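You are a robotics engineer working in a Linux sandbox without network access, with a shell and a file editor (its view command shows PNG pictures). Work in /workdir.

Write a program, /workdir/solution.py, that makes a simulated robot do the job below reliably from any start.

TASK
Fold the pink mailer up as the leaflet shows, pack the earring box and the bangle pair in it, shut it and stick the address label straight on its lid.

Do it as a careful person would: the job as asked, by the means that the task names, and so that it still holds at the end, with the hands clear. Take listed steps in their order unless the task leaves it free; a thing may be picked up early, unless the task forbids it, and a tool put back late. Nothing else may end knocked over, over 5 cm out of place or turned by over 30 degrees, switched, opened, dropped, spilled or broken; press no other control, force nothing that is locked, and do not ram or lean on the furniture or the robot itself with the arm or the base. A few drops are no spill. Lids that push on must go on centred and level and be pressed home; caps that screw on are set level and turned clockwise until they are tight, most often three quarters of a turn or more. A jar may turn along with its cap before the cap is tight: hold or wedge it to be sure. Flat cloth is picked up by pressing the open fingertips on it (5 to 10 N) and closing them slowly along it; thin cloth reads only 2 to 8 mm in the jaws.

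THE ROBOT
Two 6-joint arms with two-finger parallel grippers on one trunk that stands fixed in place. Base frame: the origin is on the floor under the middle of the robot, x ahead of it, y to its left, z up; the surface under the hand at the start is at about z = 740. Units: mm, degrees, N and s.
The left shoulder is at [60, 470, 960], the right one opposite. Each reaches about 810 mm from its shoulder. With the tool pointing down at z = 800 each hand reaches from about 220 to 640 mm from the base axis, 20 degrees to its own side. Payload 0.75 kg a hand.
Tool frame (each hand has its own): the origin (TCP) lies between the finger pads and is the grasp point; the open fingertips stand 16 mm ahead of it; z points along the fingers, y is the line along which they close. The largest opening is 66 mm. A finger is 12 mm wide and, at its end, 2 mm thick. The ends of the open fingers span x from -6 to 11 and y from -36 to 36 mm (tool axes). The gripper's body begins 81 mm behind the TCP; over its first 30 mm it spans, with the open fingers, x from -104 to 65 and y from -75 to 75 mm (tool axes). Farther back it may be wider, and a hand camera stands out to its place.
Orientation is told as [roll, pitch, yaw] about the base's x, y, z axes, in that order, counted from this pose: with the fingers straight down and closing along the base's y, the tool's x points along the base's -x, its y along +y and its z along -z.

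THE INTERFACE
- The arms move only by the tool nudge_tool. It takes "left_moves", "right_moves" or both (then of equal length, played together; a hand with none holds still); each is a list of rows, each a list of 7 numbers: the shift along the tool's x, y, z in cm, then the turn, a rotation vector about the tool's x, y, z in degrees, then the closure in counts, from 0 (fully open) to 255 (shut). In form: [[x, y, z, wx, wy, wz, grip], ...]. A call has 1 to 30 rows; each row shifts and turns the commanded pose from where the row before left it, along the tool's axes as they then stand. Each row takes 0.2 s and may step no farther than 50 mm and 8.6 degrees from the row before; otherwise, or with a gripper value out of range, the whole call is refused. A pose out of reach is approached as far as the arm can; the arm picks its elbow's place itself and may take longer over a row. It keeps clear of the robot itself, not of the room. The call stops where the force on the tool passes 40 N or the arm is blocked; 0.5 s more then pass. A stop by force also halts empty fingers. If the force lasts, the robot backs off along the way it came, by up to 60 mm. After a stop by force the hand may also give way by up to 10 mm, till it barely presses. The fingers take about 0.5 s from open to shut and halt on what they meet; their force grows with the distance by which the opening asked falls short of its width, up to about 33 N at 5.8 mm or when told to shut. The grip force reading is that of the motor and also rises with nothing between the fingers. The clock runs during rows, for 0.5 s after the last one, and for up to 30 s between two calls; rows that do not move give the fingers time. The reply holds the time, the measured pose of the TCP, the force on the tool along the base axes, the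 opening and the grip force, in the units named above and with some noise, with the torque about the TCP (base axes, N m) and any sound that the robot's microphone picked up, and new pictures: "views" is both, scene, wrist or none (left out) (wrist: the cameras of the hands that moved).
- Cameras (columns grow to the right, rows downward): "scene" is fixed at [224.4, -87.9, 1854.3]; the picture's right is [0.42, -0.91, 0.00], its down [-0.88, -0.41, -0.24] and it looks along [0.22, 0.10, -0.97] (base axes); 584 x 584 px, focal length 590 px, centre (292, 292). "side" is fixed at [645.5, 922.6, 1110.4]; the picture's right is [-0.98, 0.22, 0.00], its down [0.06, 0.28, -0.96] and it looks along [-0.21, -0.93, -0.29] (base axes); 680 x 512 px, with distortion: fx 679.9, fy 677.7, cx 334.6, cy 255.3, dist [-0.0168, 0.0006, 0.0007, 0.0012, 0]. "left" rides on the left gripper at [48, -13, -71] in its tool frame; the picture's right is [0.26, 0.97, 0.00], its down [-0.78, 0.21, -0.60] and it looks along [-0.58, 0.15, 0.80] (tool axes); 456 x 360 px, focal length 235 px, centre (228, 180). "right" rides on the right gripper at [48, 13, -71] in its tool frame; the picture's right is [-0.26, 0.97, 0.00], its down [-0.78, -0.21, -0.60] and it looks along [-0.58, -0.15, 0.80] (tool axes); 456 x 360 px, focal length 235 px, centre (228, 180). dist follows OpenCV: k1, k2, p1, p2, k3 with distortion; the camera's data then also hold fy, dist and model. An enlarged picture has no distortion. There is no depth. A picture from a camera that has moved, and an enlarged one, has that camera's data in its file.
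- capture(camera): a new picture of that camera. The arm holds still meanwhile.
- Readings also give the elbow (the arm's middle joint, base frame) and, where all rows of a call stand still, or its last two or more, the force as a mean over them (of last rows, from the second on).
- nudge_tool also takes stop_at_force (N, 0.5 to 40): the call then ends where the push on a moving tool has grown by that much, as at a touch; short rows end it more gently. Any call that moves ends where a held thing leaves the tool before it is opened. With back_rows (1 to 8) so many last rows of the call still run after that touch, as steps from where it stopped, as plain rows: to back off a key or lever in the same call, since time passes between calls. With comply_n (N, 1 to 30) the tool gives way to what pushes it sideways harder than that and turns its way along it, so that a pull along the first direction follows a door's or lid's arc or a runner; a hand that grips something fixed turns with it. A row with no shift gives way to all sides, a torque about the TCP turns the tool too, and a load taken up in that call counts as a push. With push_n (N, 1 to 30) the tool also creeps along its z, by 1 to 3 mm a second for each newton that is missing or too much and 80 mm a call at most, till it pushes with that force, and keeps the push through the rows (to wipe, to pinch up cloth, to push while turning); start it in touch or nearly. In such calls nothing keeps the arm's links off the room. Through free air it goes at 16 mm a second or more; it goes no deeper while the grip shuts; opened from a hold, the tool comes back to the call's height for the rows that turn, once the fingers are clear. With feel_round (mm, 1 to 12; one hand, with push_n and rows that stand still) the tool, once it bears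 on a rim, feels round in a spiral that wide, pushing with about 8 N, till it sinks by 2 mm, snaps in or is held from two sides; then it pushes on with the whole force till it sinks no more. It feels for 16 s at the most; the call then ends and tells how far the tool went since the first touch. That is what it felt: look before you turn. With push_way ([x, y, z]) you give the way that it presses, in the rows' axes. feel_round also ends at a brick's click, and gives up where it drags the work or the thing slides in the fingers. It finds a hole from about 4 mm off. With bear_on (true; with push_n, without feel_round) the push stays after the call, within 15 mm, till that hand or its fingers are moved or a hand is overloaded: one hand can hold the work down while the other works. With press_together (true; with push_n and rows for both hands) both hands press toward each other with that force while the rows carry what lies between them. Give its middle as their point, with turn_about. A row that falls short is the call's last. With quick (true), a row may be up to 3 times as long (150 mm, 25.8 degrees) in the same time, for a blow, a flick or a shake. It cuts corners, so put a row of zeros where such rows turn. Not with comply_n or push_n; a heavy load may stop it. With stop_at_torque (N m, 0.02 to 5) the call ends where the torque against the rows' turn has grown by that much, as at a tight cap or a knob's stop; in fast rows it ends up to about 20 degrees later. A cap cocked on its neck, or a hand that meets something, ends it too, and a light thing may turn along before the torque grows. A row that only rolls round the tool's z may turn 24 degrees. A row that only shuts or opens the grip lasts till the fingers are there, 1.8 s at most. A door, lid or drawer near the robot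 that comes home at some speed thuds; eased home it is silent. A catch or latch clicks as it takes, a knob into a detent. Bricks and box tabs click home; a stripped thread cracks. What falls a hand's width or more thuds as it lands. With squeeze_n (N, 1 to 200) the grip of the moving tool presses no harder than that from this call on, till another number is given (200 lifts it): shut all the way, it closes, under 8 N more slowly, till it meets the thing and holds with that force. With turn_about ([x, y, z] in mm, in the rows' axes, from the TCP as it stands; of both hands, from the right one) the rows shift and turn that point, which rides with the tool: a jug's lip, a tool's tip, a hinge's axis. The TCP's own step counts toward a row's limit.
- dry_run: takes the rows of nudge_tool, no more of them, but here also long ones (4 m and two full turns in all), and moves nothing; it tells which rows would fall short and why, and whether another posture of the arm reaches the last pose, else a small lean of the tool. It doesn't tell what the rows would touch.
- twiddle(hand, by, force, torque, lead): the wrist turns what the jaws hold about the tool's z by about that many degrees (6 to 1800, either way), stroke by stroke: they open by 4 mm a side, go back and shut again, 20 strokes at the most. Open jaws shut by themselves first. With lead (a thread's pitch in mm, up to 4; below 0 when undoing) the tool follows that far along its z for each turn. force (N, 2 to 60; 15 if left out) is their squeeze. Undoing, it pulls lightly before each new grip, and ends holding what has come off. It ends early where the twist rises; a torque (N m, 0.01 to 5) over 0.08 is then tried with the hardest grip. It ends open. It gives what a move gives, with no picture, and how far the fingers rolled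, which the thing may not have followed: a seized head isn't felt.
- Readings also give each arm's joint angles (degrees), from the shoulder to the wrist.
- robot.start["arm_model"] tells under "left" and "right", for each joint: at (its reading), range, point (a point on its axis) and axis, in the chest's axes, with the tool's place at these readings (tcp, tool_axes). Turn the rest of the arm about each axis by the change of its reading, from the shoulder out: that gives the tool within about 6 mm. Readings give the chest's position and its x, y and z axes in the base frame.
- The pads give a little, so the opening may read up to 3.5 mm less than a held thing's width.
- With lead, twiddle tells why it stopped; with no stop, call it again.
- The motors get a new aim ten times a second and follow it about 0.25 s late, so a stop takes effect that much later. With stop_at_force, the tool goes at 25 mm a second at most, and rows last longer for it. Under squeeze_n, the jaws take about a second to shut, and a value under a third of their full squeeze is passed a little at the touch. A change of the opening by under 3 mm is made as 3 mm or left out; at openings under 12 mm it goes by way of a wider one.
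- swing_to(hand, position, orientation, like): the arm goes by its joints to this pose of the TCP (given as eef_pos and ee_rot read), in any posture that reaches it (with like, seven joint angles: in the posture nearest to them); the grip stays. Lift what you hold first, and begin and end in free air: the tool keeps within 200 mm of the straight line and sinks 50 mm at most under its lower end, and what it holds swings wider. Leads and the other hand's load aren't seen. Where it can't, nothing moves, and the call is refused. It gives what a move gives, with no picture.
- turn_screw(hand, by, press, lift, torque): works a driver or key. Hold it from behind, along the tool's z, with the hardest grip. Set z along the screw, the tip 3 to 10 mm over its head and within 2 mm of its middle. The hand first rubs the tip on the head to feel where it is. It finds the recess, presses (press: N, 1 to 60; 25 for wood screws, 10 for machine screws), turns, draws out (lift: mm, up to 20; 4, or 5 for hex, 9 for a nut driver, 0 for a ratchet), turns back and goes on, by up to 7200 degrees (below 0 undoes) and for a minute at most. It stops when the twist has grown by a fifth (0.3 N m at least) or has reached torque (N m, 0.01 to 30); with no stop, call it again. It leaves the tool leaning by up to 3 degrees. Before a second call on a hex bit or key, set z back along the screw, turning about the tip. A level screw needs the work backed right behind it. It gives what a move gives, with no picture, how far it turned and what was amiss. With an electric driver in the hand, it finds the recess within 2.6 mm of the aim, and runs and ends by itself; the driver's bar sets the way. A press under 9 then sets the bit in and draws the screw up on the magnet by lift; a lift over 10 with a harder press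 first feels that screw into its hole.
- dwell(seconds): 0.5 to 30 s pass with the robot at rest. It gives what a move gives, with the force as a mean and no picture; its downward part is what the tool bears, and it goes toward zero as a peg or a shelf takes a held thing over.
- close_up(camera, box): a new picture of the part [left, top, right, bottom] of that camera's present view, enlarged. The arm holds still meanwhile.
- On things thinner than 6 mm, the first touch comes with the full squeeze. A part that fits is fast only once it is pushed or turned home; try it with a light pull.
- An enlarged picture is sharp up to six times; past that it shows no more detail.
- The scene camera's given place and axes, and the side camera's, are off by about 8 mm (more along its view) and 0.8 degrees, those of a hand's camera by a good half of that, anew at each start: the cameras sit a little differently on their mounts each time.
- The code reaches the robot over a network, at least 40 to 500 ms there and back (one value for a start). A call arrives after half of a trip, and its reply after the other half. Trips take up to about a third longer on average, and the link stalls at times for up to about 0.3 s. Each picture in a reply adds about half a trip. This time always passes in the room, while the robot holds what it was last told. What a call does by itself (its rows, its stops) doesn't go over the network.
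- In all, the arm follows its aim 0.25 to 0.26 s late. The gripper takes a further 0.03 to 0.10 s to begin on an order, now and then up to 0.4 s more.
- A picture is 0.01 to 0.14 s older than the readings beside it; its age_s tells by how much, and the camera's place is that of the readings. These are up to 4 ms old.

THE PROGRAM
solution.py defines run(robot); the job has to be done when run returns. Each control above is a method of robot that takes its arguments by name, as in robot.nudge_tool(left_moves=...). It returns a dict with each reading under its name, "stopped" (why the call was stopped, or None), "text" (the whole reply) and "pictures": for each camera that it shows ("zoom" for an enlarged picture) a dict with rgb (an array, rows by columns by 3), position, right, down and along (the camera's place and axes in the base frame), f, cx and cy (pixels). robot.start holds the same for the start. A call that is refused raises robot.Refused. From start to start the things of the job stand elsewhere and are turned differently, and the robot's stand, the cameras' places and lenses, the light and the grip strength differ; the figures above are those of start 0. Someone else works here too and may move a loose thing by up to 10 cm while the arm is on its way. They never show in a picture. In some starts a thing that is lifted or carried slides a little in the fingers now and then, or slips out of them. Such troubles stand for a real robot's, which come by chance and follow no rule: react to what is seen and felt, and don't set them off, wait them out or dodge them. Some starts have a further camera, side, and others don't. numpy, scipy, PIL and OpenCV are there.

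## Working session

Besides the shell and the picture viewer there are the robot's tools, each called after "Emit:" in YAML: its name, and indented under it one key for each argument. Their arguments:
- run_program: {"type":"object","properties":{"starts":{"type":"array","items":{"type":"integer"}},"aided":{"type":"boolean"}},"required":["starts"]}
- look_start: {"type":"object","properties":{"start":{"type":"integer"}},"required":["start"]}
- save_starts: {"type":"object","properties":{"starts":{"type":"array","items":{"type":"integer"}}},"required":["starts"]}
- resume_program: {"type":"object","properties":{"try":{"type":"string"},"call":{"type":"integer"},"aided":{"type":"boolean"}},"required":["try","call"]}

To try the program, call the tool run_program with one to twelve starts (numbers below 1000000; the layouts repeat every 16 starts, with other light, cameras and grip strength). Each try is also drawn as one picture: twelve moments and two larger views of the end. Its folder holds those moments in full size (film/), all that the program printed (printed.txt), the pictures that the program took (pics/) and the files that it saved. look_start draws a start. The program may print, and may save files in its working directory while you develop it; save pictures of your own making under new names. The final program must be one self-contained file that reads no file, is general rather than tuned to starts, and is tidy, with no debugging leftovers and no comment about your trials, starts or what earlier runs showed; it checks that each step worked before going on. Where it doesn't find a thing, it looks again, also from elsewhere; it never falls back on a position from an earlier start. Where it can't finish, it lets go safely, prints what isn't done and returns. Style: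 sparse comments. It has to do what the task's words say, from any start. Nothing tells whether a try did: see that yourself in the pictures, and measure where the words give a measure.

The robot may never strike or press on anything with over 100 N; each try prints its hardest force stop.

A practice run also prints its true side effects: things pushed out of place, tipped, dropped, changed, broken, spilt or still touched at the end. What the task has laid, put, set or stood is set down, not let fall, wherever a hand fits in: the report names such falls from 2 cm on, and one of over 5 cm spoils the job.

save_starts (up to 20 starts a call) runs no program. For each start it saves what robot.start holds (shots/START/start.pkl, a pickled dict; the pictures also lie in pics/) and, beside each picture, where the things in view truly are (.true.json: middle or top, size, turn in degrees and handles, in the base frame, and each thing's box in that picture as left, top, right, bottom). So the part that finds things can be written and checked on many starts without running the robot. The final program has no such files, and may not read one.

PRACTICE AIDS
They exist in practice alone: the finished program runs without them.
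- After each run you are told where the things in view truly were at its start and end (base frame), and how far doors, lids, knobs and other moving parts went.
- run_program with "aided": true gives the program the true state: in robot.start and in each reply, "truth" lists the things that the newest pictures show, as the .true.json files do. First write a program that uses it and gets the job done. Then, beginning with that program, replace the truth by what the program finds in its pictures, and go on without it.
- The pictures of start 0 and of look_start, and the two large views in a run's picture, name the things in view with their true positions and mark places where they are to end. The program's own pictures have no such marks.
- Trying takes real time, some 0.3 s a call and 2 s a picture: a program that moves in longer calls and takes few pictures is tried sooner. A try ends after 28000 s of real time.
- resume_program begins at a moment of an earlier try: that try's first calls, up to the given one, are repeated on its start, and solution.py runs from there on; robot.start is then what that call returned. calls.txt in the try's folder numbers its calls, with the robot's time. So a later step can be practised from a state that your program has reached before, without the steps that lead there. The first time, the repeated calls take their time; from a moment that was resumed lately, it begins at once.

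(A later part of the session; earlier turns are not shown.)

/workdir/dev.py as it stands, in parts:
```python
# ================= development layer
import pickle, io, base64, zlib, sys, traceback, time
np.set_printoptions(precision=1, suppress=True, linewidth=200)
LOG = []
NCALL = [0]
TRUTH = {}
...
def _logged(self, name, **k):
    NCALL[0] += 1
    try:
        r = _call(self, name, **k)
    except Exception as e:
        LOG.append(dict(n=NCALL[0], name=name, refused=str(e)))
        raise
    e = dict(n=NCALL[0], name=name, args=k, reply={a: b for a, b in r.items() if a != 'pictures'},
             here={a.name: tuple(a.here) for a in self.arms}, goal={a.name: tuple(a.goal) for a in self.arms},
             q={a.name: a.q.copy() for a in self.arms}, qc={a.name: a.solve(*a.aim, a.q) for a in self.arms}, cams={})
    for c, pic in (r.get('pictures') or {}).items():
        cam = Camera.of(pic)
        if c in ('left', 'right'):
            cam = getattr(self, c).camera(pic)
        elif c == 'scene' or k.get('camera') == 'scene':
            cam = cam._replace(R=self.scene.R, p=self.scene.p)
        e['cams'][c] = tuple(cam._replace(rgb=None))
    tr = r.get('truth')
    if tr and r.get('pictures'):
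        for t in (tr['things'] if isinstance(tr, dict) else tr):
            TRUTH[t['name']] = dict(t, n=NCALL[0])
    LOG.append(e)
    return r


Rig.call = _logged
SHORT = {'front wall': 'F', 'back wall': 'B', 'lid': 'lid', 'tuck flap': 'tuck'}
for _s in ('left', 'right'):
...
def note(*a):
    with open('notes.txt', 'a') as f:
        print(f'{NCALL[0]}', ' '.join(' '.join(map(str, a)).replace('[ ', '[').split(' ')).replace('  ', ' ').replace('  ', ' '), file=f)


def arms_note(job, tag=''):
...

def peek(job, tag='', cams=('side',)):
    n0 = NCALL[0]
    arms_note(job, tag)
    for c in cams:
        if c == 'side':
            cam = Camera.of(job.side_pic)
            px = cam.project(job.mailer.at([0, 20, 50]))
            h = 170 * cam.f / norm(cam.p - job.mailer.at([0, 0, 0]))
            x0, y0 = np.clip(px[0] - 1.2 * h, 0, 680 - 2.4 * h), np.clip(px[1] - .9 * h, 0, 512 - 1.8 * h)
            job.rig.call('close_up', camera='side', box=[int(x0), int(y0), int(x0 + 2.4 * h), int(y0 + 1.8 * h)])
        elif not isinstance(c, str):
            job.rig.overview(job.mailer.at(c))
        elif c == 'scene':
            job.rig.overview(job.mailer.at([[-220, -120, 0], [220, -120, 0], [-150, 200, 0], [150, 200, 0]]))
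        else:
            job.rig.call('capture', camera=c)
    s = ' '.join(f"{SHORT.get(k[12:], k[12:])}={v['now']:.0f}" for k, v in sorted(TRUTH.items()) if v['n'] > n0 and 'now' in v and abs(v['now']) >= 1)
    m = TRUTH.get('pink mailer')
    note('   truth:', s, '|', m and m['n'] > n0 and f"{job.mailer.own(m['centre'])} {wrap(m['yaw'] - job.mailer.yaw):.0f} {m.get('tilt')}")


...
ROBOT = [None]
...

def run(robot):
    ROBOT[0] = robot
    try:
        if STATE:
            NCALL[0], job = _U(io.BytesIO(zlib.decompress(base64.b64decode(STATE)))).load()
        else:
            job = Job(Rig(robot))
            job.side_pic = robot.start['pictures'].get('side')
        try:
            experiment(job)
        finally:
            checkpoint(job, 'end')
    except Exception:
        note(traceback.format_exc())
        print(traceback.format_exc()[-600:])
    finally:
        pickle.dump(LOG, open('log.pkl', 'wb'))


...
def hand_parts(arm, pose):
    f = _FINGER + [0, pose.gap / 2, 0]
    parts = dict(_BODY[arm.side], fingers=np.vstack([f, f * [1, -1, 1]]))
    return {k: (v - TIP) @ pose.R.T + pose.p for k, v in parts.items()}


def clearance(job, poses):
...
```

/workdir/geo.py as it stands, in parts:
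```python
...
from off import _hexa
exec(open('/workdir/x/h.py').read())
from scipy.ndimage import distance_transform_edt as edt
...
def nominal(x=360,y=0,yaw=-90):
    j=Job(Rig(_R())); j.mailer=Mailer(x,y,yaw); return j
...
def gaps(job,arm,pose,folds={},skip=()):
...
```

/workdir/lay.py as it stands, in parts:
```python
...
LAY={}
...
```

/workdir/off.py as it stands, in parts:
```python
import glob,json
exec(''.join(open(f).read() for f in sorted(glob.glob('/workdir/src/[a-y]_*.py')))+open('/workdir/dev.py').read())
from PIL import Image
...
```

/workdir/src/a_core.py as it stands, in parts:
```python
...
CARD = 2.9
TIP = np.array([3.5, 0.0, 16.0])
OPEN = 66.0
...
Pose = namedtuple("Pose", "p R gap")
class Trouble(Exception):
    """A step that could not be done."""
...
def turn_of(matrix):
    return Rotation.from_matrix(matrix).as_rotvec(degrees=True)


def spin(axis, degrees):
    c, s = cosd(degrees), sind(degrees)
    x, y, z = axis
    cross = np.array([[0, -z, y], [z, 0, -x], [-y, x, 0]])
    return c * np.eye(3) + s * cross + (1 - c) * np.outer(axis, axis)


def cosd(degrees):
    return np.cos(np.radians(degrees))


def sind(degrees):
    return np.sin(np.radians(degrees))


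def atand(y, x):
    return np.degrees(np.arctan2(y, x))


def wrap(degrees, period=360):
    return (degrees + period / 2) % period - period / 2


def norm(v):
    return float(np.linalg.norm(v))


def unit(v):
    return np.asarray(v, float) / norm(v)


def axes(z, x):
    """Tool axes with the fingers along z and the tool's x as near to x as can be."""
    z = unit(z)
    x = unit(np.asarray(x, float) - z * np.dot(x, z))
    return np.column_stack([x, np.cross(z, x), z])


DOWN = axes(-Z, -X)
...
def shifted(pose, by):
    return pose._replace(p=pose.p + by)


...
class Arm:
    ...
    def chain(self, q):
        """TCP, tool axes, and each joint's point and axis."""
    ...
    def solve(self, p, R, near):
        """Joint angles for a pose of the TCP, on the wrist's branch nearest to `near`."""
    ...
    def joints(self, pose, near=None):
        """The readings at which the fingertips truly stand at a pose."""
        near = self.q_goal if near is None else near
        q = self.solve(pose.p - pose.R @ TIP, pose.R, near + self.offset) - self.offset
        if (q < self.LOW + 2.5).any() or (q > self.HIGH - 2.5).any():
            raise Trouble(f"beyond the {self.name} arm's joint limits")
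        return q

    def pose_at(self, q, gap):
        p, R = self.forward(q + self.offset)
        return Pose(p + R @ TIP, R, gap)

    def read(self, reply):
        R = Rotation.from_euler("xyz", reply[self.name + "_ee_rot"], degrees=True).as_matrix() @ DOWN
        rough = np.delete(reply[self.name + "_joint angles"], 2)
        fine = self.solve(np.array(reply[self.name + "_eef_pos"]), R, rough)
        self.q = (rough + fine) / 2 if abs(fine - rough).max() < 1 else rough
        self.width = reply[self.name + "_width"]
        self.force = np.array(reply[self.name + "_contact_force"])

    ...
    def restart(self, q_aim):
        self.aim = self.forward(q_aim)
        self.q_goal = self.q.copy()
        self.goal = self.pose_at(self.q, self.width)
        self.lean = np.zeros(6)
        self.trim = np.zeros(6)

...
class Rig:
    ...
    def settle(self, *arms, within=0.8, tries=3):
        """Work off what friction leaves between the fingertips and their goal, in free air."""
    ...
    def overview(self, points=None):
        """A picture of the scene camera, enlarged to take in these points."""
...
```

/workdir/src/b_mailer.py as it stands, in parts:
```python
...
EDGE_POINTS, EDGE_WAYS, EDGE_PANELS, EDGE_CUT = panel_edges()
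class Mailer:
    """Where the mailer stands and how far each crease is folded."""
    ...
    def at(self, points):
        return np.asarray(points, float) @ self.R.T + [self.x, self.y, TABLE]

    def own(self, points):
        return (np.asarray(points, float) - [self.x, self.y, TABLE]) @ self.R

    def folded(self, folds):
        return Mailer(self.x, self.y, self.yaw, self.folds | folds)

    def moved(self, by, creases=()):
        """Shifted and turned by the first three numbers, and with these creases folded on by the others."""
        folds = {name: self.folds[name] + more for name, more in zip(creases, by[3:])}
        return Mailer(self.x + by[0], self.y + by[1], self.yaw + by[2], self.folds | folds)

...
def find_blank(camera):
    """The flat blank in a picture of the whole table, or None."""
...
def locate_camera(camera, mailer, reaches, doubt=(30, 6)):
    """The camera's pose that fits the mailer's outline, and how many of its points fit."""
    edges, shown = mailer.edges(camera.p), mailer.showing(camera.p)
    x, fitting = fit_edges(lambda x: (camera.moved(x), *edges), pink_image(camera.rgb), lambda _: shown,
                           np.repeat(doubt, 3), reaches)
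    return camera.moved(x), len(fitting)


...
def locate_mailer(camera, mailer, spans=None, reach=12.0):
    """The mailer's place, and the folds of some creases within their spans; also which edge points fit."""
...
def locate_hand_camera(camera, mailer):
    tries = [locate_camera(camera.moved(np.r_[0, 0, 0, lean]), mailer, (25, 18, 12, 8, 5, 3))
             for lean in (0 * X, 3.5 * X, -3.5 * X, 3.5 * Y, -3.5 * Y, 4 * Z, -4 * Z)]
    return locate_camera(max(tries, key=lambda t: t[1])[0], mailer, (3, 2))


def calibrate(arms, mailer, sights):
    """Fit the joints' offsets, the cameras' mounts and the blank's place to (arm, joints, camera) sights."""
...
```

View /workdir/a.png

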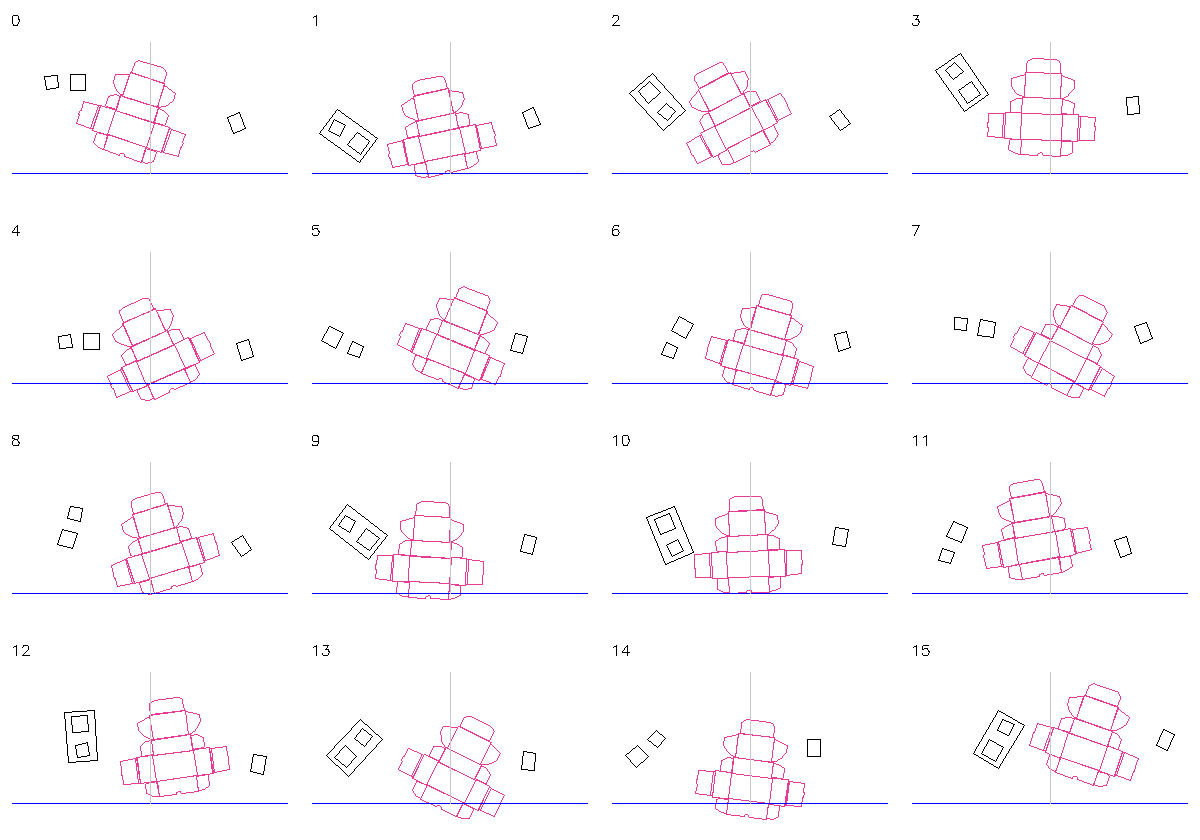

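```bash
cd /workdir && ls runs | tr '\n' ' '; ls runs/030; python3 -c "
from lay import *
for k,v in LAY[3].items():
    if any(w in k for w in ('left','bangle','earring','address','order')) or k in ('pink mailer','pink mailer lid','pink mailer tuck flap','pink mailer back wall'): print(k,{a:b for a,b in v.items() if a not in ('name','box')})
"; cat runs/030/notes.txt | cut -c1-200 | tail -32; cat mont.py
```

```text
002_start0 003_start3 004_start1 004_start10 005_start1 005_start10 005_start3 005_start6 006_start10 006_start3 007_start3 008_start3 009_start3 010_start3 011_start3 012_start3 013_start3 014_start3 015_start3 016_start3 017_start3 018_start3 019_start3 020_start3 021_start3 022_start3 023_start10 024_start3 025_start3 026_start3 027_start3 028_start3 029_start3 030_start3 031_start3 pink mailer {'centre': [362.0, 34.0, 741.0], 'size': [166.0, 103.0, 3.0], 'yaw': -92.0, 'tilt': 0, 'foot_top_z': [740.0, 743.0]}
earring box {'centre': [585.0, 383.0, 760.0], 'size': [50.0, 50.0, 19.0], 'yaw': -49.0, 'tilt': 0, 'foot_top_z': [751.0, 770.0]}
bangle pair {'centre': [499.0, 322.0, 761.0], 'size': [63.0, 63.0, 21.0], 'yaw': -55.0, 'tilt': 0, 'foot_top_z': [751.0, 772.0]}
address label {'centre': [447.0, -332.0, 815.0], 'size': [50.0, 70.0, 0.0], 'yaw': -85.0, 'tilt': 0, 'foot_top_z': [815.0, 816.0]}
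pink mailer left inner wall {'centre': [369.0, 217.0, 741.0], 'handles': [[370.0, 241.0, 741.0]], 'moves': 'turns', 'axis': [1.0, -0.04, 0.0], 'pivot': [368.0, 187.0, 741.0], 'now': -0.0, 'shut_open': [90.0, 0.0]}
pink mailer left wall top {'centre': [368.0, 183.0, 741.0], 'moves': 'turns', 'axis': [1.0, -0.04, 0.0], 'pivot': [367.0, 180.0, 741.0], 'now': -0.0, 'shut_open': [90.0, 0.0]}
pink mailer left outer wall {'centre': [366.0, 148.0, 741.0], 'moves': 'turns', 'axis': [1.0, -0.04, 0.0], 'pivot': [365.0, 117.0, 741.0], 'now': -0.0, 'shut_open': [90.0, 0.0]}
pink mailer left front ear {'centre': [284.0, 139.0, 741.0], 'handles': [[289.0, 156.0, 741.0]], 'moves': 'turns', 'axis': [1.0, -0.04, 0.0], 'pivot': [281.0, 116.0, 741.0], 'now': -0.0, 'shut_open': [90.0, 0.0]}
pink mailer left back ear {'centre': [447.0, 133.0, 741.0], 'handles': [[444.0, 150.0, 741.0]], 'moves': 'turns', 'axis': [1.0, -0.04, 0.0], 'pivot': [449.0, 110.0, 741.0], 'now': 0.0, 'shut_open': [90.0, 0.0]}
pink mailer left lid wing {'centre': [530.0, 122.0, 741.0], 'handles': [[540.0, 145.0, 741.0]], 'moves': 'turns', 'axis': [1.0, -0.04, 0.0], 'pivot': [527.0, 100.0, 741.0], 'now': 0.0, 'shut_open': [90.0, 0.0]}
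pink mailer back wall {'centre': [445.0, 30.0, 741.0], 'moves': 'turns', 'axis': [-0.04, -1.0, 0.0], 'pivot': [413.0, 32.0, 741.0], 'now': -0.0, 'shut_open': [90.0, 0.0]}
order board {'centre': [540.0, 351.0, 745.0], 'size': [120.0, 200.0, 11.0], 'yaw': -55.0, 'tilt': 0, 'foot_top_z': [740.0, 751.0]}
import sys
from PIL import Image, ImageDraw
def mont(files,out,cols=3,size=None,label=True):
    ims=[Image.open(f).convert('RGB') for f in files]
    if size: ims=[i.resize((int(i.width*size/max(i.size)),int(i.height*size/max(i.size))),Image.LANCZOS) for i in ims]
    w=max(i.width for i in ims);h=max(i.height for i in ims)
    rows=(len(ims)+cols-1)//cols
    W=Image.new('RGB',(w*min(cols,len(ims)),h*rows))
    for k,i in enumerate(ims):
        W.paste(i,(w*(k%cols),h*(k//cols)))
        if label:
            d=ImageDraw.Draw(W); t=files[k].split('/')[-1][:-4]
            d.rectangle([w*(k%cols),h*(k//cols),w*(k%cols)+6*len(t)+4,h*(k//cols)+12],fill=(0,0,0))
            d.text((w*(k%cols)+2,h*(k//cols)),t,fill=(255,255,0))
    W.save(out)
if __name__=='__main__':
    mont(sys.argv[4:],sys.argv[1],int(sys.argv[2]),int(sys.argv[3]) or None)ls: cannot access 'runs/030': No such file or directory
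cat: runs/030/notes.txt: No such file or directory
```

```bash
cd /workdir && cp -r src old/src_v2 && cp x/h.py old/h_v2.py && cat > src/d_job.py <<'EOF'


# ---------------------------------------------------------------- the hands at the mailer

def ray(degrees):
    """The way that rises by this angle from the mailer's middle toward a hand's own side."""
    return np.array([cosd(degrees), 0, sind(degrees)])


def slope(down, back=0):
    """The way of fingers that point in from their own side."""
    return np.array([-cosd(down) * cosd(back), cosd(down) * sind(back), -sind(down)])


def behind(pose, by):
    return shifted(pose, -by * pose.R[:, 2])


class Hand:
    """An arm at work on the mailer. Places are told in the mailer's axes, with x toward the arm's own side."""

    def __init__(self, job, arm):
        self.job, self.rig, self.arm = job, job.rig, arm
        self.s = -arm.side

    def way(self, vector):
        return self.job.mailer.R @ (np.array([self.s, 1, 1]) * vector)

    def pose(self, point, z, x, gap=0.0):
        return Pose(self.job.mailer.at([0, 0, 0]) + self.way(point), axes(self.way(z), self.way(x)), gap)

    def outer_pad(self, point, down, x, gap):
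        return self.pose(point + gap / 2 * ray(down + 90), slope(down), x, gap)

    def inner_pad(self, point, down, x, gap):
        return self.pose(point - gap / 2 * ray(down + 90), slope(down), x, gap)

    def off(self, pose, by):
        return shifted(pose, self.way(by))

    def pressing(self, pose, force):
        return self.arm.pressing(pose, self.way(force))

    def move(self, way, step=5.0, **options):
        self.rig.move({self.arm: way}, step=step, **options)

    def aside(self, pose):
        return pose._replace(p=self.pose([270, -10, 180], -Z, X).p)

    def approach(self, pose, flipped=False):
        """From beside the mailer, turn the hand as the pose has it and go there."""
        arm = self.arm
        if flipped != (arm.q_goal[4] < 0):
            self.rig.swing(arm, self.aside(pose), FLIPPED if flipped else UPRIGHT)
        elif norm(turn_of(arm.goal.R.T @ pose.R)) > 35:
            self.move(self.aside(pose), 25, by_joints=True)
        self.move(pose, 25, by_joints=True)

    def withdraw(self, back=50):
        clear = behind(self.arm.goal, back)
        self.move(clear, 12)
        self.move(self.aside(clear), 25, by_joints=True)

    def pinch(self, pose):
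        """Shut the fingers; tells whether there is card between them."""
        self.move(pose._replace(gap=0), rest=2)
        return 0.8 < self.arm.width < 4.5

    def hold_flap(self, x, force):
        """Hold the blank down by its flat side flap."""
        down = self.pose([x, 0, 3], slope(84), -Y)
        self.approach(shifted(down, 60 * Z))
        self.move(shifted(down, 6 * Z), 12)
        self.move([down, self.pressing(down, -force * Z)], 3)

    def front_grip(self, gap):
        return self.pose([35, -51.5, 42], slope(62), -X, gap)

    def hold_front(self, force=10):
        """Hold the box by its front wall."""
        self.approach(shifted(self.front_grip(44), 70 * Z))
        self.move(self.front_grip(44), 12)
        self.rig.settle(self.arm)
        if not self.pinch(self.front_grip(0)):
            self.let_go_front()
            raise Trouble("the front wall was missed")
        self.move(self.pressing(self.front_grip(0), -force * Z))

    def let_go_front(self):
        self.move([self.front_grip(0), self.front_grip(24), shifted(self.front_grip(24), 60 * Z)], 10)
        self.withdraw(10)

    def pry(self, crease, length, x, top, flipped=False):
        """Catch a flat panel's edge with one fingertip and lift it till its crease gives."""
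        def tip(out, up):
            return self.outer_pad(np.add(crease, [out, 0, up]), 75, x, OPEN)

        def lifting(angle, push, lift):
            pose = tip(length * cosd(angle), length * sind(angle) + 0.3)
            return self.pressing(pose, lift * ray(angle + 90) - push * ray(angle))

        self.approach(tip(length + 5, 50), flipped)
        self.move(tip(length + 5, 6), 12)
        self.rig.settle(self.arm)
        self.move([tip(length + 5, 0), self.pressing(tip(length + 5, 0.3), -6 * Z), lifting(0, 9, -6)]
                  + [lifting(angle, 6, min(angle / 6, 2.5)) for angle in np.linspace(0, top, 6)[1:]], 3)
        self.move([tip(length * cosd(top) + 14, length * sind(top) - 2), tip(length + 12, 0.75 * length)], 9)

    def ear_grip(self, end, angle, gap=0.0, out=14):
        """The grip on a wall's ear with the wall at this angle; end is 1 for the back, -1 for the front."""
        up = np.array([0, end * cosd(angle), sind(angle)])
        hand = ray(46 - 16 * sind(angle) ** 2 if end > 0 else 47)
        point = [80, 51.5 * end, CARD / 2] + 32 * up + out * unit(hand - up * (hand @ up))
        return self.pose(point, -hand, -end * up, gap)

    def scoop_ear(self, end):
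        """Lift the ear of a flat wall and slip a finger under it."""
        def tip(x, z, gap=30):
            return self.outer_pad(np.array([x, 83.5 * end, z]), 46, -Y, gap)

        self.pry([80, 78 * end, 0], 46.9, -Y, 48)
        if end > 0:
            self.withdraw()
            self.approach(tip(160, 60), flipped=True)
        self.move([tip(140, 24), tip(130, 4)], 10)
        self.rig.settle(self.arm)
        self.move([tip(113, 3), tip(108, 10, 26), self.ear_grip(end, 0, 12, 32), self.ear_grip(end, 0, 8, 15)])

    def raise_wall(self, end, start):
        """Fold a wall far over by its ear, so that it springs back to upright."""
        if start < 30:
            start = 0
            self.scoop_ear(end)
        else:
            self.approach(behind(self.ear_grip(end, start, 34), 70), flipped=end > 0)
            self.move(self.ear_grip(end, start, 34), 10)
        held = self.pinch(self.ear_grip(end, start))
        if held:
            def folding(angle):
                push = np.clip((angle - 100) / 10, 0, 5) * np.array([0, -end * sind(angle), cosd(angle)])
                return self.pressing(self.ear_grip(end, angle), push)

            for angle in np.linspace(start, 166, 13)[1:].reshape(3, -1):
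                self.move([folding(a) for a in angle], 10)
            self.rig.call("dwell", seconds=15)
            self.job.peek("over", ("side",))
            self.move([self.ear_grip(end, a) for a in np.linspace(166, 95, 6)[1:]], 14)
        self.move(self.arm.goal._replace(gap=18))
        self.withdraw(90)

    def fold_ear(self, end):
        """Push an ear round till it lies nearly on its wall, so that it springs back to square."""
        def pushing(angle, clear=0):
            table = BACK_EAR if end > 0 else FRONT_EAR
            down, back, z = (np.interp(angle, table[0], row) for row in table[1:])
            along = np.array([cosd(angle), -end * sind(angle), 0])
            face = np.array([sind(angle), end * cosd(angle), 0])
            tool = abs(face @ axes(slope(down, back), Y))
            clear += CARD / 2 + 5 * tool[0] + 2.4 * tool[1]
            return self.pose([80, 51.5 * end, z] + 36 * along + clear * face, slope(down, back), Y)

        self.approach(behind(pushing(-12, 10), 55), flipped=True)
        self.move(pushing(-12, 10), 14)
        self.move([pushing(angle) for angle in np.linspace(5, 158, 10)], 7)
        self.rig.call("dwell", seconds=4)
        self.job.peek("ear over", ("side",))
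        self.move([pushing(angle) for angle in np.linspace(158, 80, 5)[1:]], 12)
        self.move(behind(self.arm.goal, 55), 12)

    def nudge_back_wall(self):
        """Push the back wall upright by the lid's wing."""
        def tip(x, y, z=125):
            return self.pose([x, y, z], slope(55), Y)

        self.approach(tip(175, 0, 150), flipped=True)
        self.move([tip(165, 115), tip(110, 115)], 16)
        self.move(tip(110, 48), 8)
        self.move([tip(110, 100), tip(175, 100)], 16)

    def lift_side(self):
        """Break a side flap's creases: the inner wall's by prying, the outer wall's by lifting."""
        def behind_flap(fold):
            return self.outer_pad(on_inner_wall(0, fold, 60) - 22 * ray(70), 70, Y, 30)

        def grip(rise):
            down = 70 + rise / 7.5
            return self.outer_pad(on_inner_wall(rise, down - rise, 38), down, Y, CARD)._replace(gap=0)

        self.pry([150, -22, 0], 62, Y, 60, flipped=True)
        self.move([self.off(behind_flap(24), [14, 0, 45]), self.off(behind_flap(24), [10, 0, 2])], 12)
        self.move([behind_flap(fold) for fold in (24, 40, 55, 70)], 7)
        held = self.pinch(grip(0))
        self.job.peek("side pinched")
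        if held:
            self.move([grip(rise) for rise in (10, 20, 30, 40, 50, 60, 68, 75, 60)], 7)
        loose = self.arm.goal._replace(gap=30)
        self.move([loose, self.off(loose, [25, 0, 45])], 9)
        return held

    def roll_side(self):
        """Push a loosened side flap up and roll it over the ears till its tab is home."""
        def pushing(rise, fold, down):
            point = on_inner_wall(rise, fold, 38) if fold > 30 else on_inner_wall(rise, fold, 60) - 22 * ray(97)
            return self.inner_pad(point - 2.4 * ray(down + 90), down, Y, OPEN)

        def drawing(fold, down, slack=0):
            point = on_inner_wall(90, fold, 38)
            return self.inner_pad(point, down, Y, (85.5 + slack - point[0]) / sind(down))

        start = pushing(30, 20, 70)
        self.move([self.off(start, [18, 0, 75]), self.off(start, [14, 0, 0])], 14)
        self.move([start, pushing(50, 25, 70), pushing(70, 27, 70)], 8)
        self.job.peek("up", (self.arm.name,))
        self.move([pushing(88, 35, 70), pushing(90, 55, 69), pushing(90, 75, 67), drawing(92, 66, 5), drawing(112, 68),
                   drawing(130, 72)], 6)
        self.job.peek("130", (self.arm.name, "side"))
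        self.move([drawing(148, 77), drawing(165, 80)], 6)
        self.job.peek("165", (self.arm.name,))
        self.job.mark("rolled" + self.arm.name[0])
        self.move(self.pose([80.5, -22, 30], slope(80), Y), 4, rest=3)
        self.job.peek("squeezed", (self.arm.name,))
        self.move([self.pose([80.5, -22, 30], slope(80), Y, 30), self.pose([95, -22, 110], slope(80), Y, 30)], 12)
        self.withdraw(10)


UPRIGHT, FLIPPED = np.array([30, 20, 100, 50, 40, -60]), np.array([30, 20, 100, -120, -35, 70])
# For an ear's angle: how steeply the fingers point down, how far to the back, and at what height they push.
BACK_EAR = [(-12, 40, 90, 125, 158), (41, 42, 42, 41, 40), (0, 15, 25, 30, 30), (36, 30, 20, 15, 14)]
FRONT_EAR = [(-12, 40, 90, 125, 158), (65, 52, 45, 42, 40), (0, 0, -5, -12, -15), (32, 22, 16, 14, 14)]


def on_inner_wall(rise, fold, out):
    """A point on a side flap's last panel, with the outer wall risen and that panel folded by these angles."""
    top = max(min(fold / 4, 12), fold - 90)
    return ([83.3, -22, CARD / 2] + 62.9 * ray(rise) + 7 * ray(rise + top) + out * ray(rise + fold)
            + CARD / 2 * ray(rise + fold - 90))


# ---------------------------------------------------------------- the job

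class Job:
    def __init__(self, rig):
        self.rig = rig
        self.left, self.right = self.hands = [Hand(self, arm) for arm in rig.arms]
        self.mailer = None

    def parked(self, arm, gap=OPEN):
        return Pose(np.array([330.0, 400 * arm.side, 960]), DOWN, gap)

    def survey(self):
        """Find the blank, and calibrate the arms and cameras on it."""
        rig = self.rig
        for arm in rig.arms:
            rig.swing(arm, self.parked(arm))
        scene = rig.overview()
        self.mailer = find_blank(scene)
        if self.mailer is None:
            raise Trouble("the flat mailer is not to be seen")
        sights = []
        for arm in rig.arms:
            s = arm.side
            for roll, pitch, yaw, height in [(0, 0, 0, 160), (30, 0, 60, 130), (0, 0, 60, 150), (0, -25, 0, 140),
                                             (0, 0, -60, 150), (30, 0, -30, 130), (40, 0, 0, 110)]:
                R = Rotation.from_euler("xyz", [-s * roll, pitch, -s * yaw], degrees=True).as_matrix() @ DOWN
                gaze = R @ arm.mount[0][:, 2]
                p = self.mailer.at([0, 25, height]) - 0.45 * height * (gaze / -gaze[2] + Z)
                try:
                    rig.move({arm: Pose(p, R, OPEN)}, step=25, by_joints=True)
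                except Trouble:
                    continue
                camera, count = locate_hand_camera(rig.look(arm), self.mailer)
                if count > 60:
                    sights.append((arm, arm.q, camera))
            rig.move({arm: self.parked(arm)}, step=25, by_joints=True)
        self.sights = sights
        self.mailer = calibrate(rig.arms, self.mailer, sights)
        rig.scene = locate_camera(scene, self.mailer, (16, 12, 8, 5, 3, 2), (8, 0.8))[0]

    def look(self, spans=None, reach=12.0):
        """Find the mailer again, and how far these creases stand folded."""
        corners = self.mailer.at([(x, y, z) for x in (-230, 230) for y, z in ((-130, 0), (100, 0), (60, 230))])
        if self.mailer.folds["back"] < 45:
            corners = np.vstack([corners, self.mailer.at([(-100, 290, 0), (100, 290, 0)])])
        self.mailer, fitting = locate_mailer(self.rig.overview(corners), self.mailer, spans, reach)
        self.seen(spans, fitting)
        return self.mailer.folds

    def drag(self, x, y):
        """Slide the blank square to the robot, to this place, under two fingertips."""
        for _ in range(5):
            old = self.mailer
            by = np.array([x - old.x, y - old.y, wrap(-90 - old.yaw)])
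            if abs(by[0]) < 8 and abs(by[1]) < 8 and abs(by[2]) < 3:
                return
            out, back = (75, np.clip(370 - (old.x + x) / 2, -20, 90)) if old.folds["back"] < 45 else (125, 0)

            def tips(share, z, force=0):
                place = old.moved(1.1 * share * by)
                poses = {arm: Pose(place.at([-arm.side * out, back, z]), axes(-sind(58) * Z - arm.side * cosd(58) * Y, -X), 0)
                         for arm in self.rig.arms}
                return {arm: arm.pressing(pose, -force * Z) for arm, pose in poses.items()}

            self.rig.move(tips(0, 60), step=25, by_joints=True)
            self.rig.move(tips(0, 8), step=12)
            self.rig.move(tips(0, 3, 4), step=3)
            way = [tips(share, 3, 4) for share in (0.25, 0.5, 0.75, 1)]
            self.rig.move({arm: [poses[arm] for poses in way] for arm in self.rig.arms}, step=8)
            self.mailer = old.moved(by)
            self.rig.move({arm: shifted(arm.here, 25 * Z)._replace(gap=0) for arm in self.rig.arms}, step=8)
            self.rig.move({hand.arm: hand.aside(hand.arm.goal) for hand in self.hands}, step=25, by_joints=True)
            self.look(reach=30)
        raise Trouble("the blank does not slide into place")

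    def raise_wall(self, name):
        end = 1 if name == "back" else -1
        self.right.hold_flap(190 if end > 0 else 170, 14)
        for _ in range(4):
            self.left.raise_wall(end, self.mailer.folds[name])
            self.mailer = self.mailer.folded({name: 88})
            if self.look({name: (0, 125)})[name] > 84:
                self.right.withdraw()
                return
        raise Trouble(f"the {name} wall does not stand up")
EOF
rm src/c_job.py
python3 - <<'EOF'
import re
s=open('/workdir/dev.py').read()
s=s.replace('''def peek(job, tag='', cams=('side',)):
    n0 = NCALL[0]
    arms_note(job, tag)
    for c in cams:
        if c == 'side':
''','''def peek(job, tag='', cams=()):
    n0 = NCALL[0]
    arms_note(job, tag)
    if not cams or not PEEK[0]:
        return
    for c in cams:
        if c == 'side' and job.side_pic is None:
            c = 'scene'
        if c == 'side':
''')
s=s.replace('''    s = ' '.join(f"{SHORT.get(k[12:], k[12:])}={v['now']:.0f}" for k, v in sorted(TRUTH.items())''','''    truth_note(job, n0)


PEEK = [True]


def seen(job, spans, fitting):
    m = job.mailer
    note(f'look {m.x:.0f} {m.y:.0f} {m.yaw:.1f} n={len(fitting)}', ' '.join(f'{nm(k)}={m.folds[k]:.0f}' for k in spans or ()))
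    truth_note(job, NCALL[0] - 1)


def nm(k): return {'front':'F','back':'B'}.get(k,k) if isinstance(k,str) else ('R' if k[1]>0 else 'L')+''.join(w[0] for w in k[0].split())


def truth_note(job, n0):
    if not TRUTH:
        return
    s = ' '.join(f"{SHORT.get(k[12:], k[12:])}={v['now']:.0f}" for k, v in sorted(TRUTH.items())''')
s=s.replace('''def run(robot):
    ROBOT[0] = robot''','''Job.peek, Job.seen, Job.mark = peek, seen, checkpoint


def run(robot):
    ROBOT[0] = robot''')
s=s.replace('''    LOG.append(e)
    return r''','''    LOG.append(e)
    snd = [l for l in r.get('text', '').split('\\n') if re.search('sound|click|thud|hear|stopp', l, re.I)]
    if snd:
        note('  SOUND', snd)
    return r''').replace('import pickle,','import re, pickle,')
open('/workdir/dev.py','w').write(s)
EOF
cat > mock.py <<'EOF'
"""kinematic dry run of the job's steps on all layouts"""
from lay import *
import sys
def rect(c,yaw,x0,x1,y0,y1): return Mailer(c[0],c[1],yaw).at([[x0,y0,0],[x1,y0,0],[x1,y1,0],[x0,y1,0]])
def boxes(T):
    b,g,l=T['earring box'],T['bangle pair'],T['address label']
    mid=(np.array(b['centre'])+g['centre'])/2
    return dict(board=(Mailer(mid[0],mid[1],g['yaw']),(-60,60,-100,100,11)),box=(Mailer(*b['centre'][:2],b['yaw']),(-25,25,-25,25,30)),
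      bangle=(Mailer(*g['centre'][:2],g['yaw']),(-31,31,-31,31,32)),feeder=(Mailer(*l['centre'][:2],l['yaw']),(-60,60,-5,113,75)),label=(Mailer(*l['centre'][:2],l['yaw']),(-25,25,-35,35,76)))
def corners(B): m,(x0,x1,y0,y1,_)=B; return m.at([[x0,y0,0],[x1,y0,0],[x1,y1,0],[x0,y1,0]])
class MockRig(Rig):
    def setup(self,T): self.B=boxes(T); self.worst={}; self.t=0; self.phase=''; self.trace=[]; self.skip=set(); return self
    def call(self,name,**k): self.t+=k.get('seconds',0.5); return {}
    def rec(self,k,v):
        if v<self.worst.get((self.phase,k),1e9): self.worst[self.phase,k]=v
    def check(self,qs,moving):
        poses={a:a.pose_at(*qs[a]) for a in self.arms}
        for k,v in clearance(None,poses).items(): self.rec(k,v-(10 if k=='hands' else 0))
        for a in moving:
            q=qs[a][0]; lim=np.minimum(q-a.LOW,a.HIGH-q); self.rec(f'{a.name} J{lim.argmin()+1}',lim.min()+3); self.rec(f'{a.name} sing',abs(q[4]))
            self.rec(f'{a.name} reach',(q[2]-11.3)/2)
            P=np.vstack(list(hand_parts(a,poses[a]).values()))
            for k,(m,(x0,x1,y0,y1,h)) in self.B.items():
                if k in self.skip: continue
                u=m.own(P); self.rec(f'{a.name} {k}',np.max([x0-u[:,0],u[:,0]-x1,y0-u[:,1],u[:,1]-y1,u[:,2]-h],0).min())
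    def swing(self,arm,pose,near=None):
        q=arm.joints(pose,arm.q if near is None else near); self.t+=4
        arm.q=q; arm.restart(q); arm.goal=pose._replace(gap=arm.goal.gap)
    def play(self,tracks,**o):
        n=max(map(len,tracks.values())); self.t+=0.2*n+0.7*((n+29)//30)
        for i in list(range(0,n,2))+[n-1]:
            qs={a:tracks[a][min(i,len(tracks[a])-1)] if a in tracks else (a.q_goal,a.goal.gap) for a in self.arms}
            self.check(qs,tracks); self.trace.append((self.phase,{a.name:a.pose_at(*qs[a]) for a in tracks}))
        for a,tr in tracks.items():
            for (q0,_),(q1,_) in zip([(a.q_goal,0)]+tr,tr): self.rec(f'{a.name} jump',25-abs(q1-q0).max())
            a.q=a.q_goal=tr[-1][0]; a.goal=a.pose_at(*tr[-1]); a.width=max(tr[-1][1],1.9)
def mock(n):
    S=pickle.load(open(f'shots/{n}/start.pkl','rb'))
    class R: start=S
    T=LAY[n]; rig=MockRig(R()).setup(T); job=Job(rig); m=T['pink mailer']; job.mailer=Mailer(*m['centre'][:2],m['yaw'])
    job.look=lambda *a,**k: job.mailer.folds; job.peek=job.mark=lambda *a,**k: None
    for a in rig.arms: rig.swing(a,job.parked(a))
    job.room=(corners(rig.B['feeder'])[:,1].max(),corners(rig.B['board'])[:,1].min())
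    return job
def report(job,lim=12):
    out={}
    for (ph,k),v in job.rig.worst.items():
        if v<lim: out.setdefault(ph,[]).append(f'{k}={v:.0f}')
    return ' | '.join(f'{p}: '+', '.join(v).replace('left','L').replace('right','R') for p,v in out.items())
EOF
cat > t1.py <<'EOF'
from mock import *
for n in range(16):
    job=mock(n); rig=job.rig; L,R=job.hands; lo,hi=job.room
    try:
        m=job.mailer; far=m.at(EDGE_POINTS)[:,0].max(); x0=np.clip(far-276,305,360); y0=np.clip(0,lo+228,hi-255)
        rig.phase='drag'; job.drag(x0,y0)
        rig.phase='back'; job.raise_wall('back')
        rig.phase='drag2'; job.drag(360,y0)
        rig.phase='front'; job.raise_wall('front')
        for H,O in ((L,R),(R,L)):
            t=H.arm.name[0]
            rig.phase='hold'+t; O.hold_front()
            if H is R:
                y1=np.clip(20,lo+335,hi-110); job.mailer=Mailer(360,y1,-90,job.mailer.folds); O.move(O.front_grip(0))
            rig.phase='ears'+t; H.fold_ear(1); H.fold_ear(-1); H.withdraw(10)
            rig.phase='nudge'+t; H.nudge_back_wall(); H.withdraw(10)
            rig.phase='lift'+t; H.lift_side()
            rig.phase='roll'+t; H.roll_side(); O.let_go_front()
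    except Trouble as e: print('TROUBLE',rig.phase,e)
    print(n,f'room {lo:.0f} {hi:.0f} x0 {x0:.0f} y0 {y0:.0f} t={rig.t:.0f}',report(job))
EOF
time python3 t1.py
```

```text
TROUBLE drag2 beyond the left arm's joint limits
0 room -248 240 x0 350 y0 -14 t=99 back: R feeder=6
TROUBLE drag2 beyond the left arm's joint limits
1 room -226 292 x0 305 y0 2 t=107 drag2: R feeder=0, L J6=8
TROUBLE drag2 beyond the left arm's joint limits
2 room -245 256 x0 343 y0 0 t=97 back: R feeder=11
TROUBLE earsl beyond the left arm's joint limits
3 room -262 246 x0 358 y0 -9 t=203 earsl: table L=11, L sing=1, L J6=10
TROUBLE earsl beyond the left arm's joint limits
4 room -289 185 x0 305 y0 -70 t=215 drag: R feeder=4 | back: R feeder=9, R label=8 | drag2: L sing=0, R feeder=-20 | front: R feeder=6, L bangle=10 | earsl: table L=11, L sing=5
TROUBLE drag2 beyond the left arm's joint limits
5 room -217 307 x0 305 y0 11 t=107 drag: R feeder=-10, R label=8 | back: R feeder=7, R label=6 | drag2: R feeder=-18, R label=-3, L J6=10
TROUBLE earsl beyond the left arm's joint limits
6 room -281 195 x0 305 y0 -60 t=213 drag: R feeder=12 | back: R feeder=9, R label=8 | drag2: L sing=3, R feeder=-19 | front: R feeder=6 | earsl: table L=11, L sing=4
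TROUBLE earsl beyond the left arm's joint limits
7 room -279 196 x0 305 y0 -59 t=213 back: R feeder=12 | drag2: L sing=3, R feeder=-11 | front: R feeder=6 | earsl: table L=11, L sing=4
TROUBLE drag2 beyond the left arm's joint limits
8 room -254 227 x0 305 y0 -28 t=95 drag: R feeder=6 | back: R feeder=8
TROUBLE drag2 beyond the left arm's joint limits
9 room -256 254 x0 305 y0 -1 t=108 back: R label=6 | drag2: R feeder=-2, L J6=7
TROUBLE drag2 beyond the left arm's joint limits
10 room -302 226 x0 305 y0 -29 t=95 
TROUBLE earsr beyond the right arm's joint limits
11 room -201 298 x0 356 y0 27 t=330 back: R feeder=4, R label=5 | front: R feeder=3 | earsl: table L=11, plate L=11 | liftl: L J4=8 | rolll: L J4=6 | earsr: table R=11, R sing=3
TROUBLE earsl beyond the left arm's joint limits
12 room -374 208 x0 325 y0 -47 t=213 drag2: L sing=2 | earsl: table L=11, L sing=4
TROUBLE drag2 beyond the left arm's joint limits
13 room -255 269 x0 305 y0 0 t=109 drag: R feeder=10 | back: R feeder=7, R label=7 | drag2: R feeder=-3, L J6=7
TROUBLE earsr beyond the right arm's joint limits
14 room -194 298 x0 305 y0 34 t=345 drag: R feeder=-2, R label=12 | back: R feeder=8 | drag2: R feeder=-13, R label=6, L J6=8 | front: R feeder=3, R label=4 | earsl: table L=11, plate L=11 | liftl: L J4=8 | rolll: L J4=7 | earsr: table R=11, R sing=2
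TROUBLE back out of the left arm's reach
15 room -406 101 x0 360 y0 -154 t=28 back: R label=8
real	0m21.751s
user	0m21.335s
sys	0m0.141s
```

```bash
cd /workdir && cat > t2.py <<'EOF'
from geo import *
import sys
# back ear: search hand attitude with good clearance and away from the wrist's singularity
up={'front':90,'back':90}
def pushing(H,end,angle,down,back,z,roll=0,clear=0):
    along = np.array([cosd(angle), -end * sind(angle), 0]); face = np.array([sind(angle), end * cosd(angle), 0])
    R=axes(slope(down,back),Y)@spin(Z,roll); tool = abs(face @ R); clear += CARD / 2 + 5 * tool[0] + 2.4 * tool[1]
    return H.pose([80, 51.5 * end, z] + 36 * along + clear * face, R[:,2], R[:,0])
for y0 in (-110,-50,0,35,-140):
    j=nominal(360,y0); H=j.left; a=H.arm
    P=pushing(H,1,158,40,30,14); q=a.solve(P.p-P.R@TIP,P.R,np.array([0,0,0,0,1,0])); w=a.chain(q)[3][3]*-a.side
    print(y0,q,'forearm down',atand(-w[2],np.hypot(w[0],w[1])),'back',atand(w[0],-w[1]))
j=nominal(360,0); H=j.left
res=[]
for down in (36,42,48,54,60,66):
  for back in (10,20,30,40,50,60):
    best=None
    for roll in (-30,-15,0,15,30):
      P=pushing(H,1,158,down,back,14,roll); g=gaps(j,H.arm,P,up|{('back ear',-1):158},skip=('tip',('fing','Lbe')))
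      k=min(g,key=g.get)
      if best is None or g[k]>best[0]: best=(g[k],roll,k)
    s=[]
    for y0 in (-140,-70,0,35):
        jj=nominal(360,y0); P=pushing(jj.left,1,158,down,back,14,best[1]); s.append(abs(jj.left.arm.solve(P.p-P.R@TIP,P.R,np.array([0,0,0,0,1,0]))[4]))
    print(down,back,f'{best[0]:.0f}',best[1],best[2],np.round(s))
EOF
sed -i "s#^exec(open('/workdir/x/h.py').read())##" geo.py; python3 t2.py
```

```text
-110 [  57.6   47.8   90.9  -12.    -8.8 -100.1] forearm down 48.67418285621593 back 32.38387196892453
-50 [ 53.1  42.2 104.4 -18.1 -17.1 -97.4] forearm down 56.54769671747449 back 36.86553889390001
0 [ 48.5  38.4 114.  -22.5 -23.5 -97. ] forearm down 62.413237872777344 back 41.48498790935022
35 [ 44.7  36.3 119.9 -25.9 -27.6 -97.1] forearm down 66.20390117413992 back 45.31588288201749
-140 [  59.5   51.2   83.1   -5.    -4.3 -105.7] forearm down 44.26684548711422 back 30.490297062754166
36 10 0 -30 ('rail', 'Li') [23. 29. 36. 39.]
36 20 2 0 ('rail', 'Li') [15. 24. 32. 36.]
36 30 0 -15 ('rail', 'Li') [11. 21. 30. 34.]
36 40 -12 -15 ('rail', 'Lfe') [14. 21. 30. 34.]
36 50 -19 -30 ('rail', 'Lfe') [22. 25. 31. 34.]
36 60 -19 -15 ('rail', 'Lfe') [31. 30. 33. 36.]
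42 10 0 -30 ('rail', 'Lw') [20. 24. 29. 32.]
42 20 7 0 ('d405', 'Lfe') [10. 16. 24. 27.]
42 30 7 0 ('rail', 'Lfe') [ 1. 11. 20. 24.]
42 40 0 -15 ('rail', 'Lfe') [ 9. 12. 19. 23.]
42 50 -11 -30 ('rail', 'Lfe') [19. 18. 21. 24.]
42 60 -13 -15 ('rail', 'Lfe') [29. 25. 25. 27.]
48 10 -16 -30 ('rail', 'Lw') [22. 21. 24. 26.]
48 20 2 0 ('cam', 'Lw') [14. 12. 17. 20.]
48 30 0 15 ('rail', 'lid') [10.  3. 11. 15.]
48 40 -5 15 ('rail', 'Lfe') [14.  5.  9. 13.]
48 50 0 -15 ('rail', 'Lfe') [22. 14. 13. 15.]
48 60 -4 -30 ('rail', 'Lfe') [31. 23. 19. 19.]
54 10 -23 15 ('rail', 'lid') [29. 23. 22. 23.]
54 20 -10 0 ('cam', 'Lw') [23. 15. 14. 16.]
54 30 -14 0 ('cam', 'Lw') [20. 10.  6.  8.]
54 40 -4 15 ('cam', 'Lw') [23. 11.  2.  2.]
54 50 1 15 ('cam', 'Lw') [28. 17. 10.  8.]
54 60 1 -15 ('cam', 'Lw') [36. 25. 17. 15.]
60 10 -22 -15 ('rail', 'Lw') [37. 28. 24. 24.]
60 20 0 0 ('cam', 'Lw') [33. 23. 18. 17.]
60 30 -25 0 ('cam', 'Lw') [31. 20. 13. 11.]
60 40 -16 15 ('cam', 'Lw') [33. 21. 12.  8.]
60 50 -19 -30 ('cam', 'lid') [36. 24. 15. 10.]
60 60 0 15 ('cam', 'Lw') [43. 30. 21. 16.]
66 10 -22 -30 ('rail', 'Lw') [47. 36. 30. 28.]
66 20 0 0 ('rail', 'lid') [44. 33. 25. 23.]
66 30 -25 -30 ('rail', 'Lw') [43. 31. 22. 19.]
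66 40 -26 0 ('cam', 'Lw') [44. 31. 22. 18.]
66 50 -22 -15 ('cam', 'Lw') [47. 33. 23. 19.]
66 60 -16 -15 ('cam', 'lid') [51. 37. 27. 22.]
```

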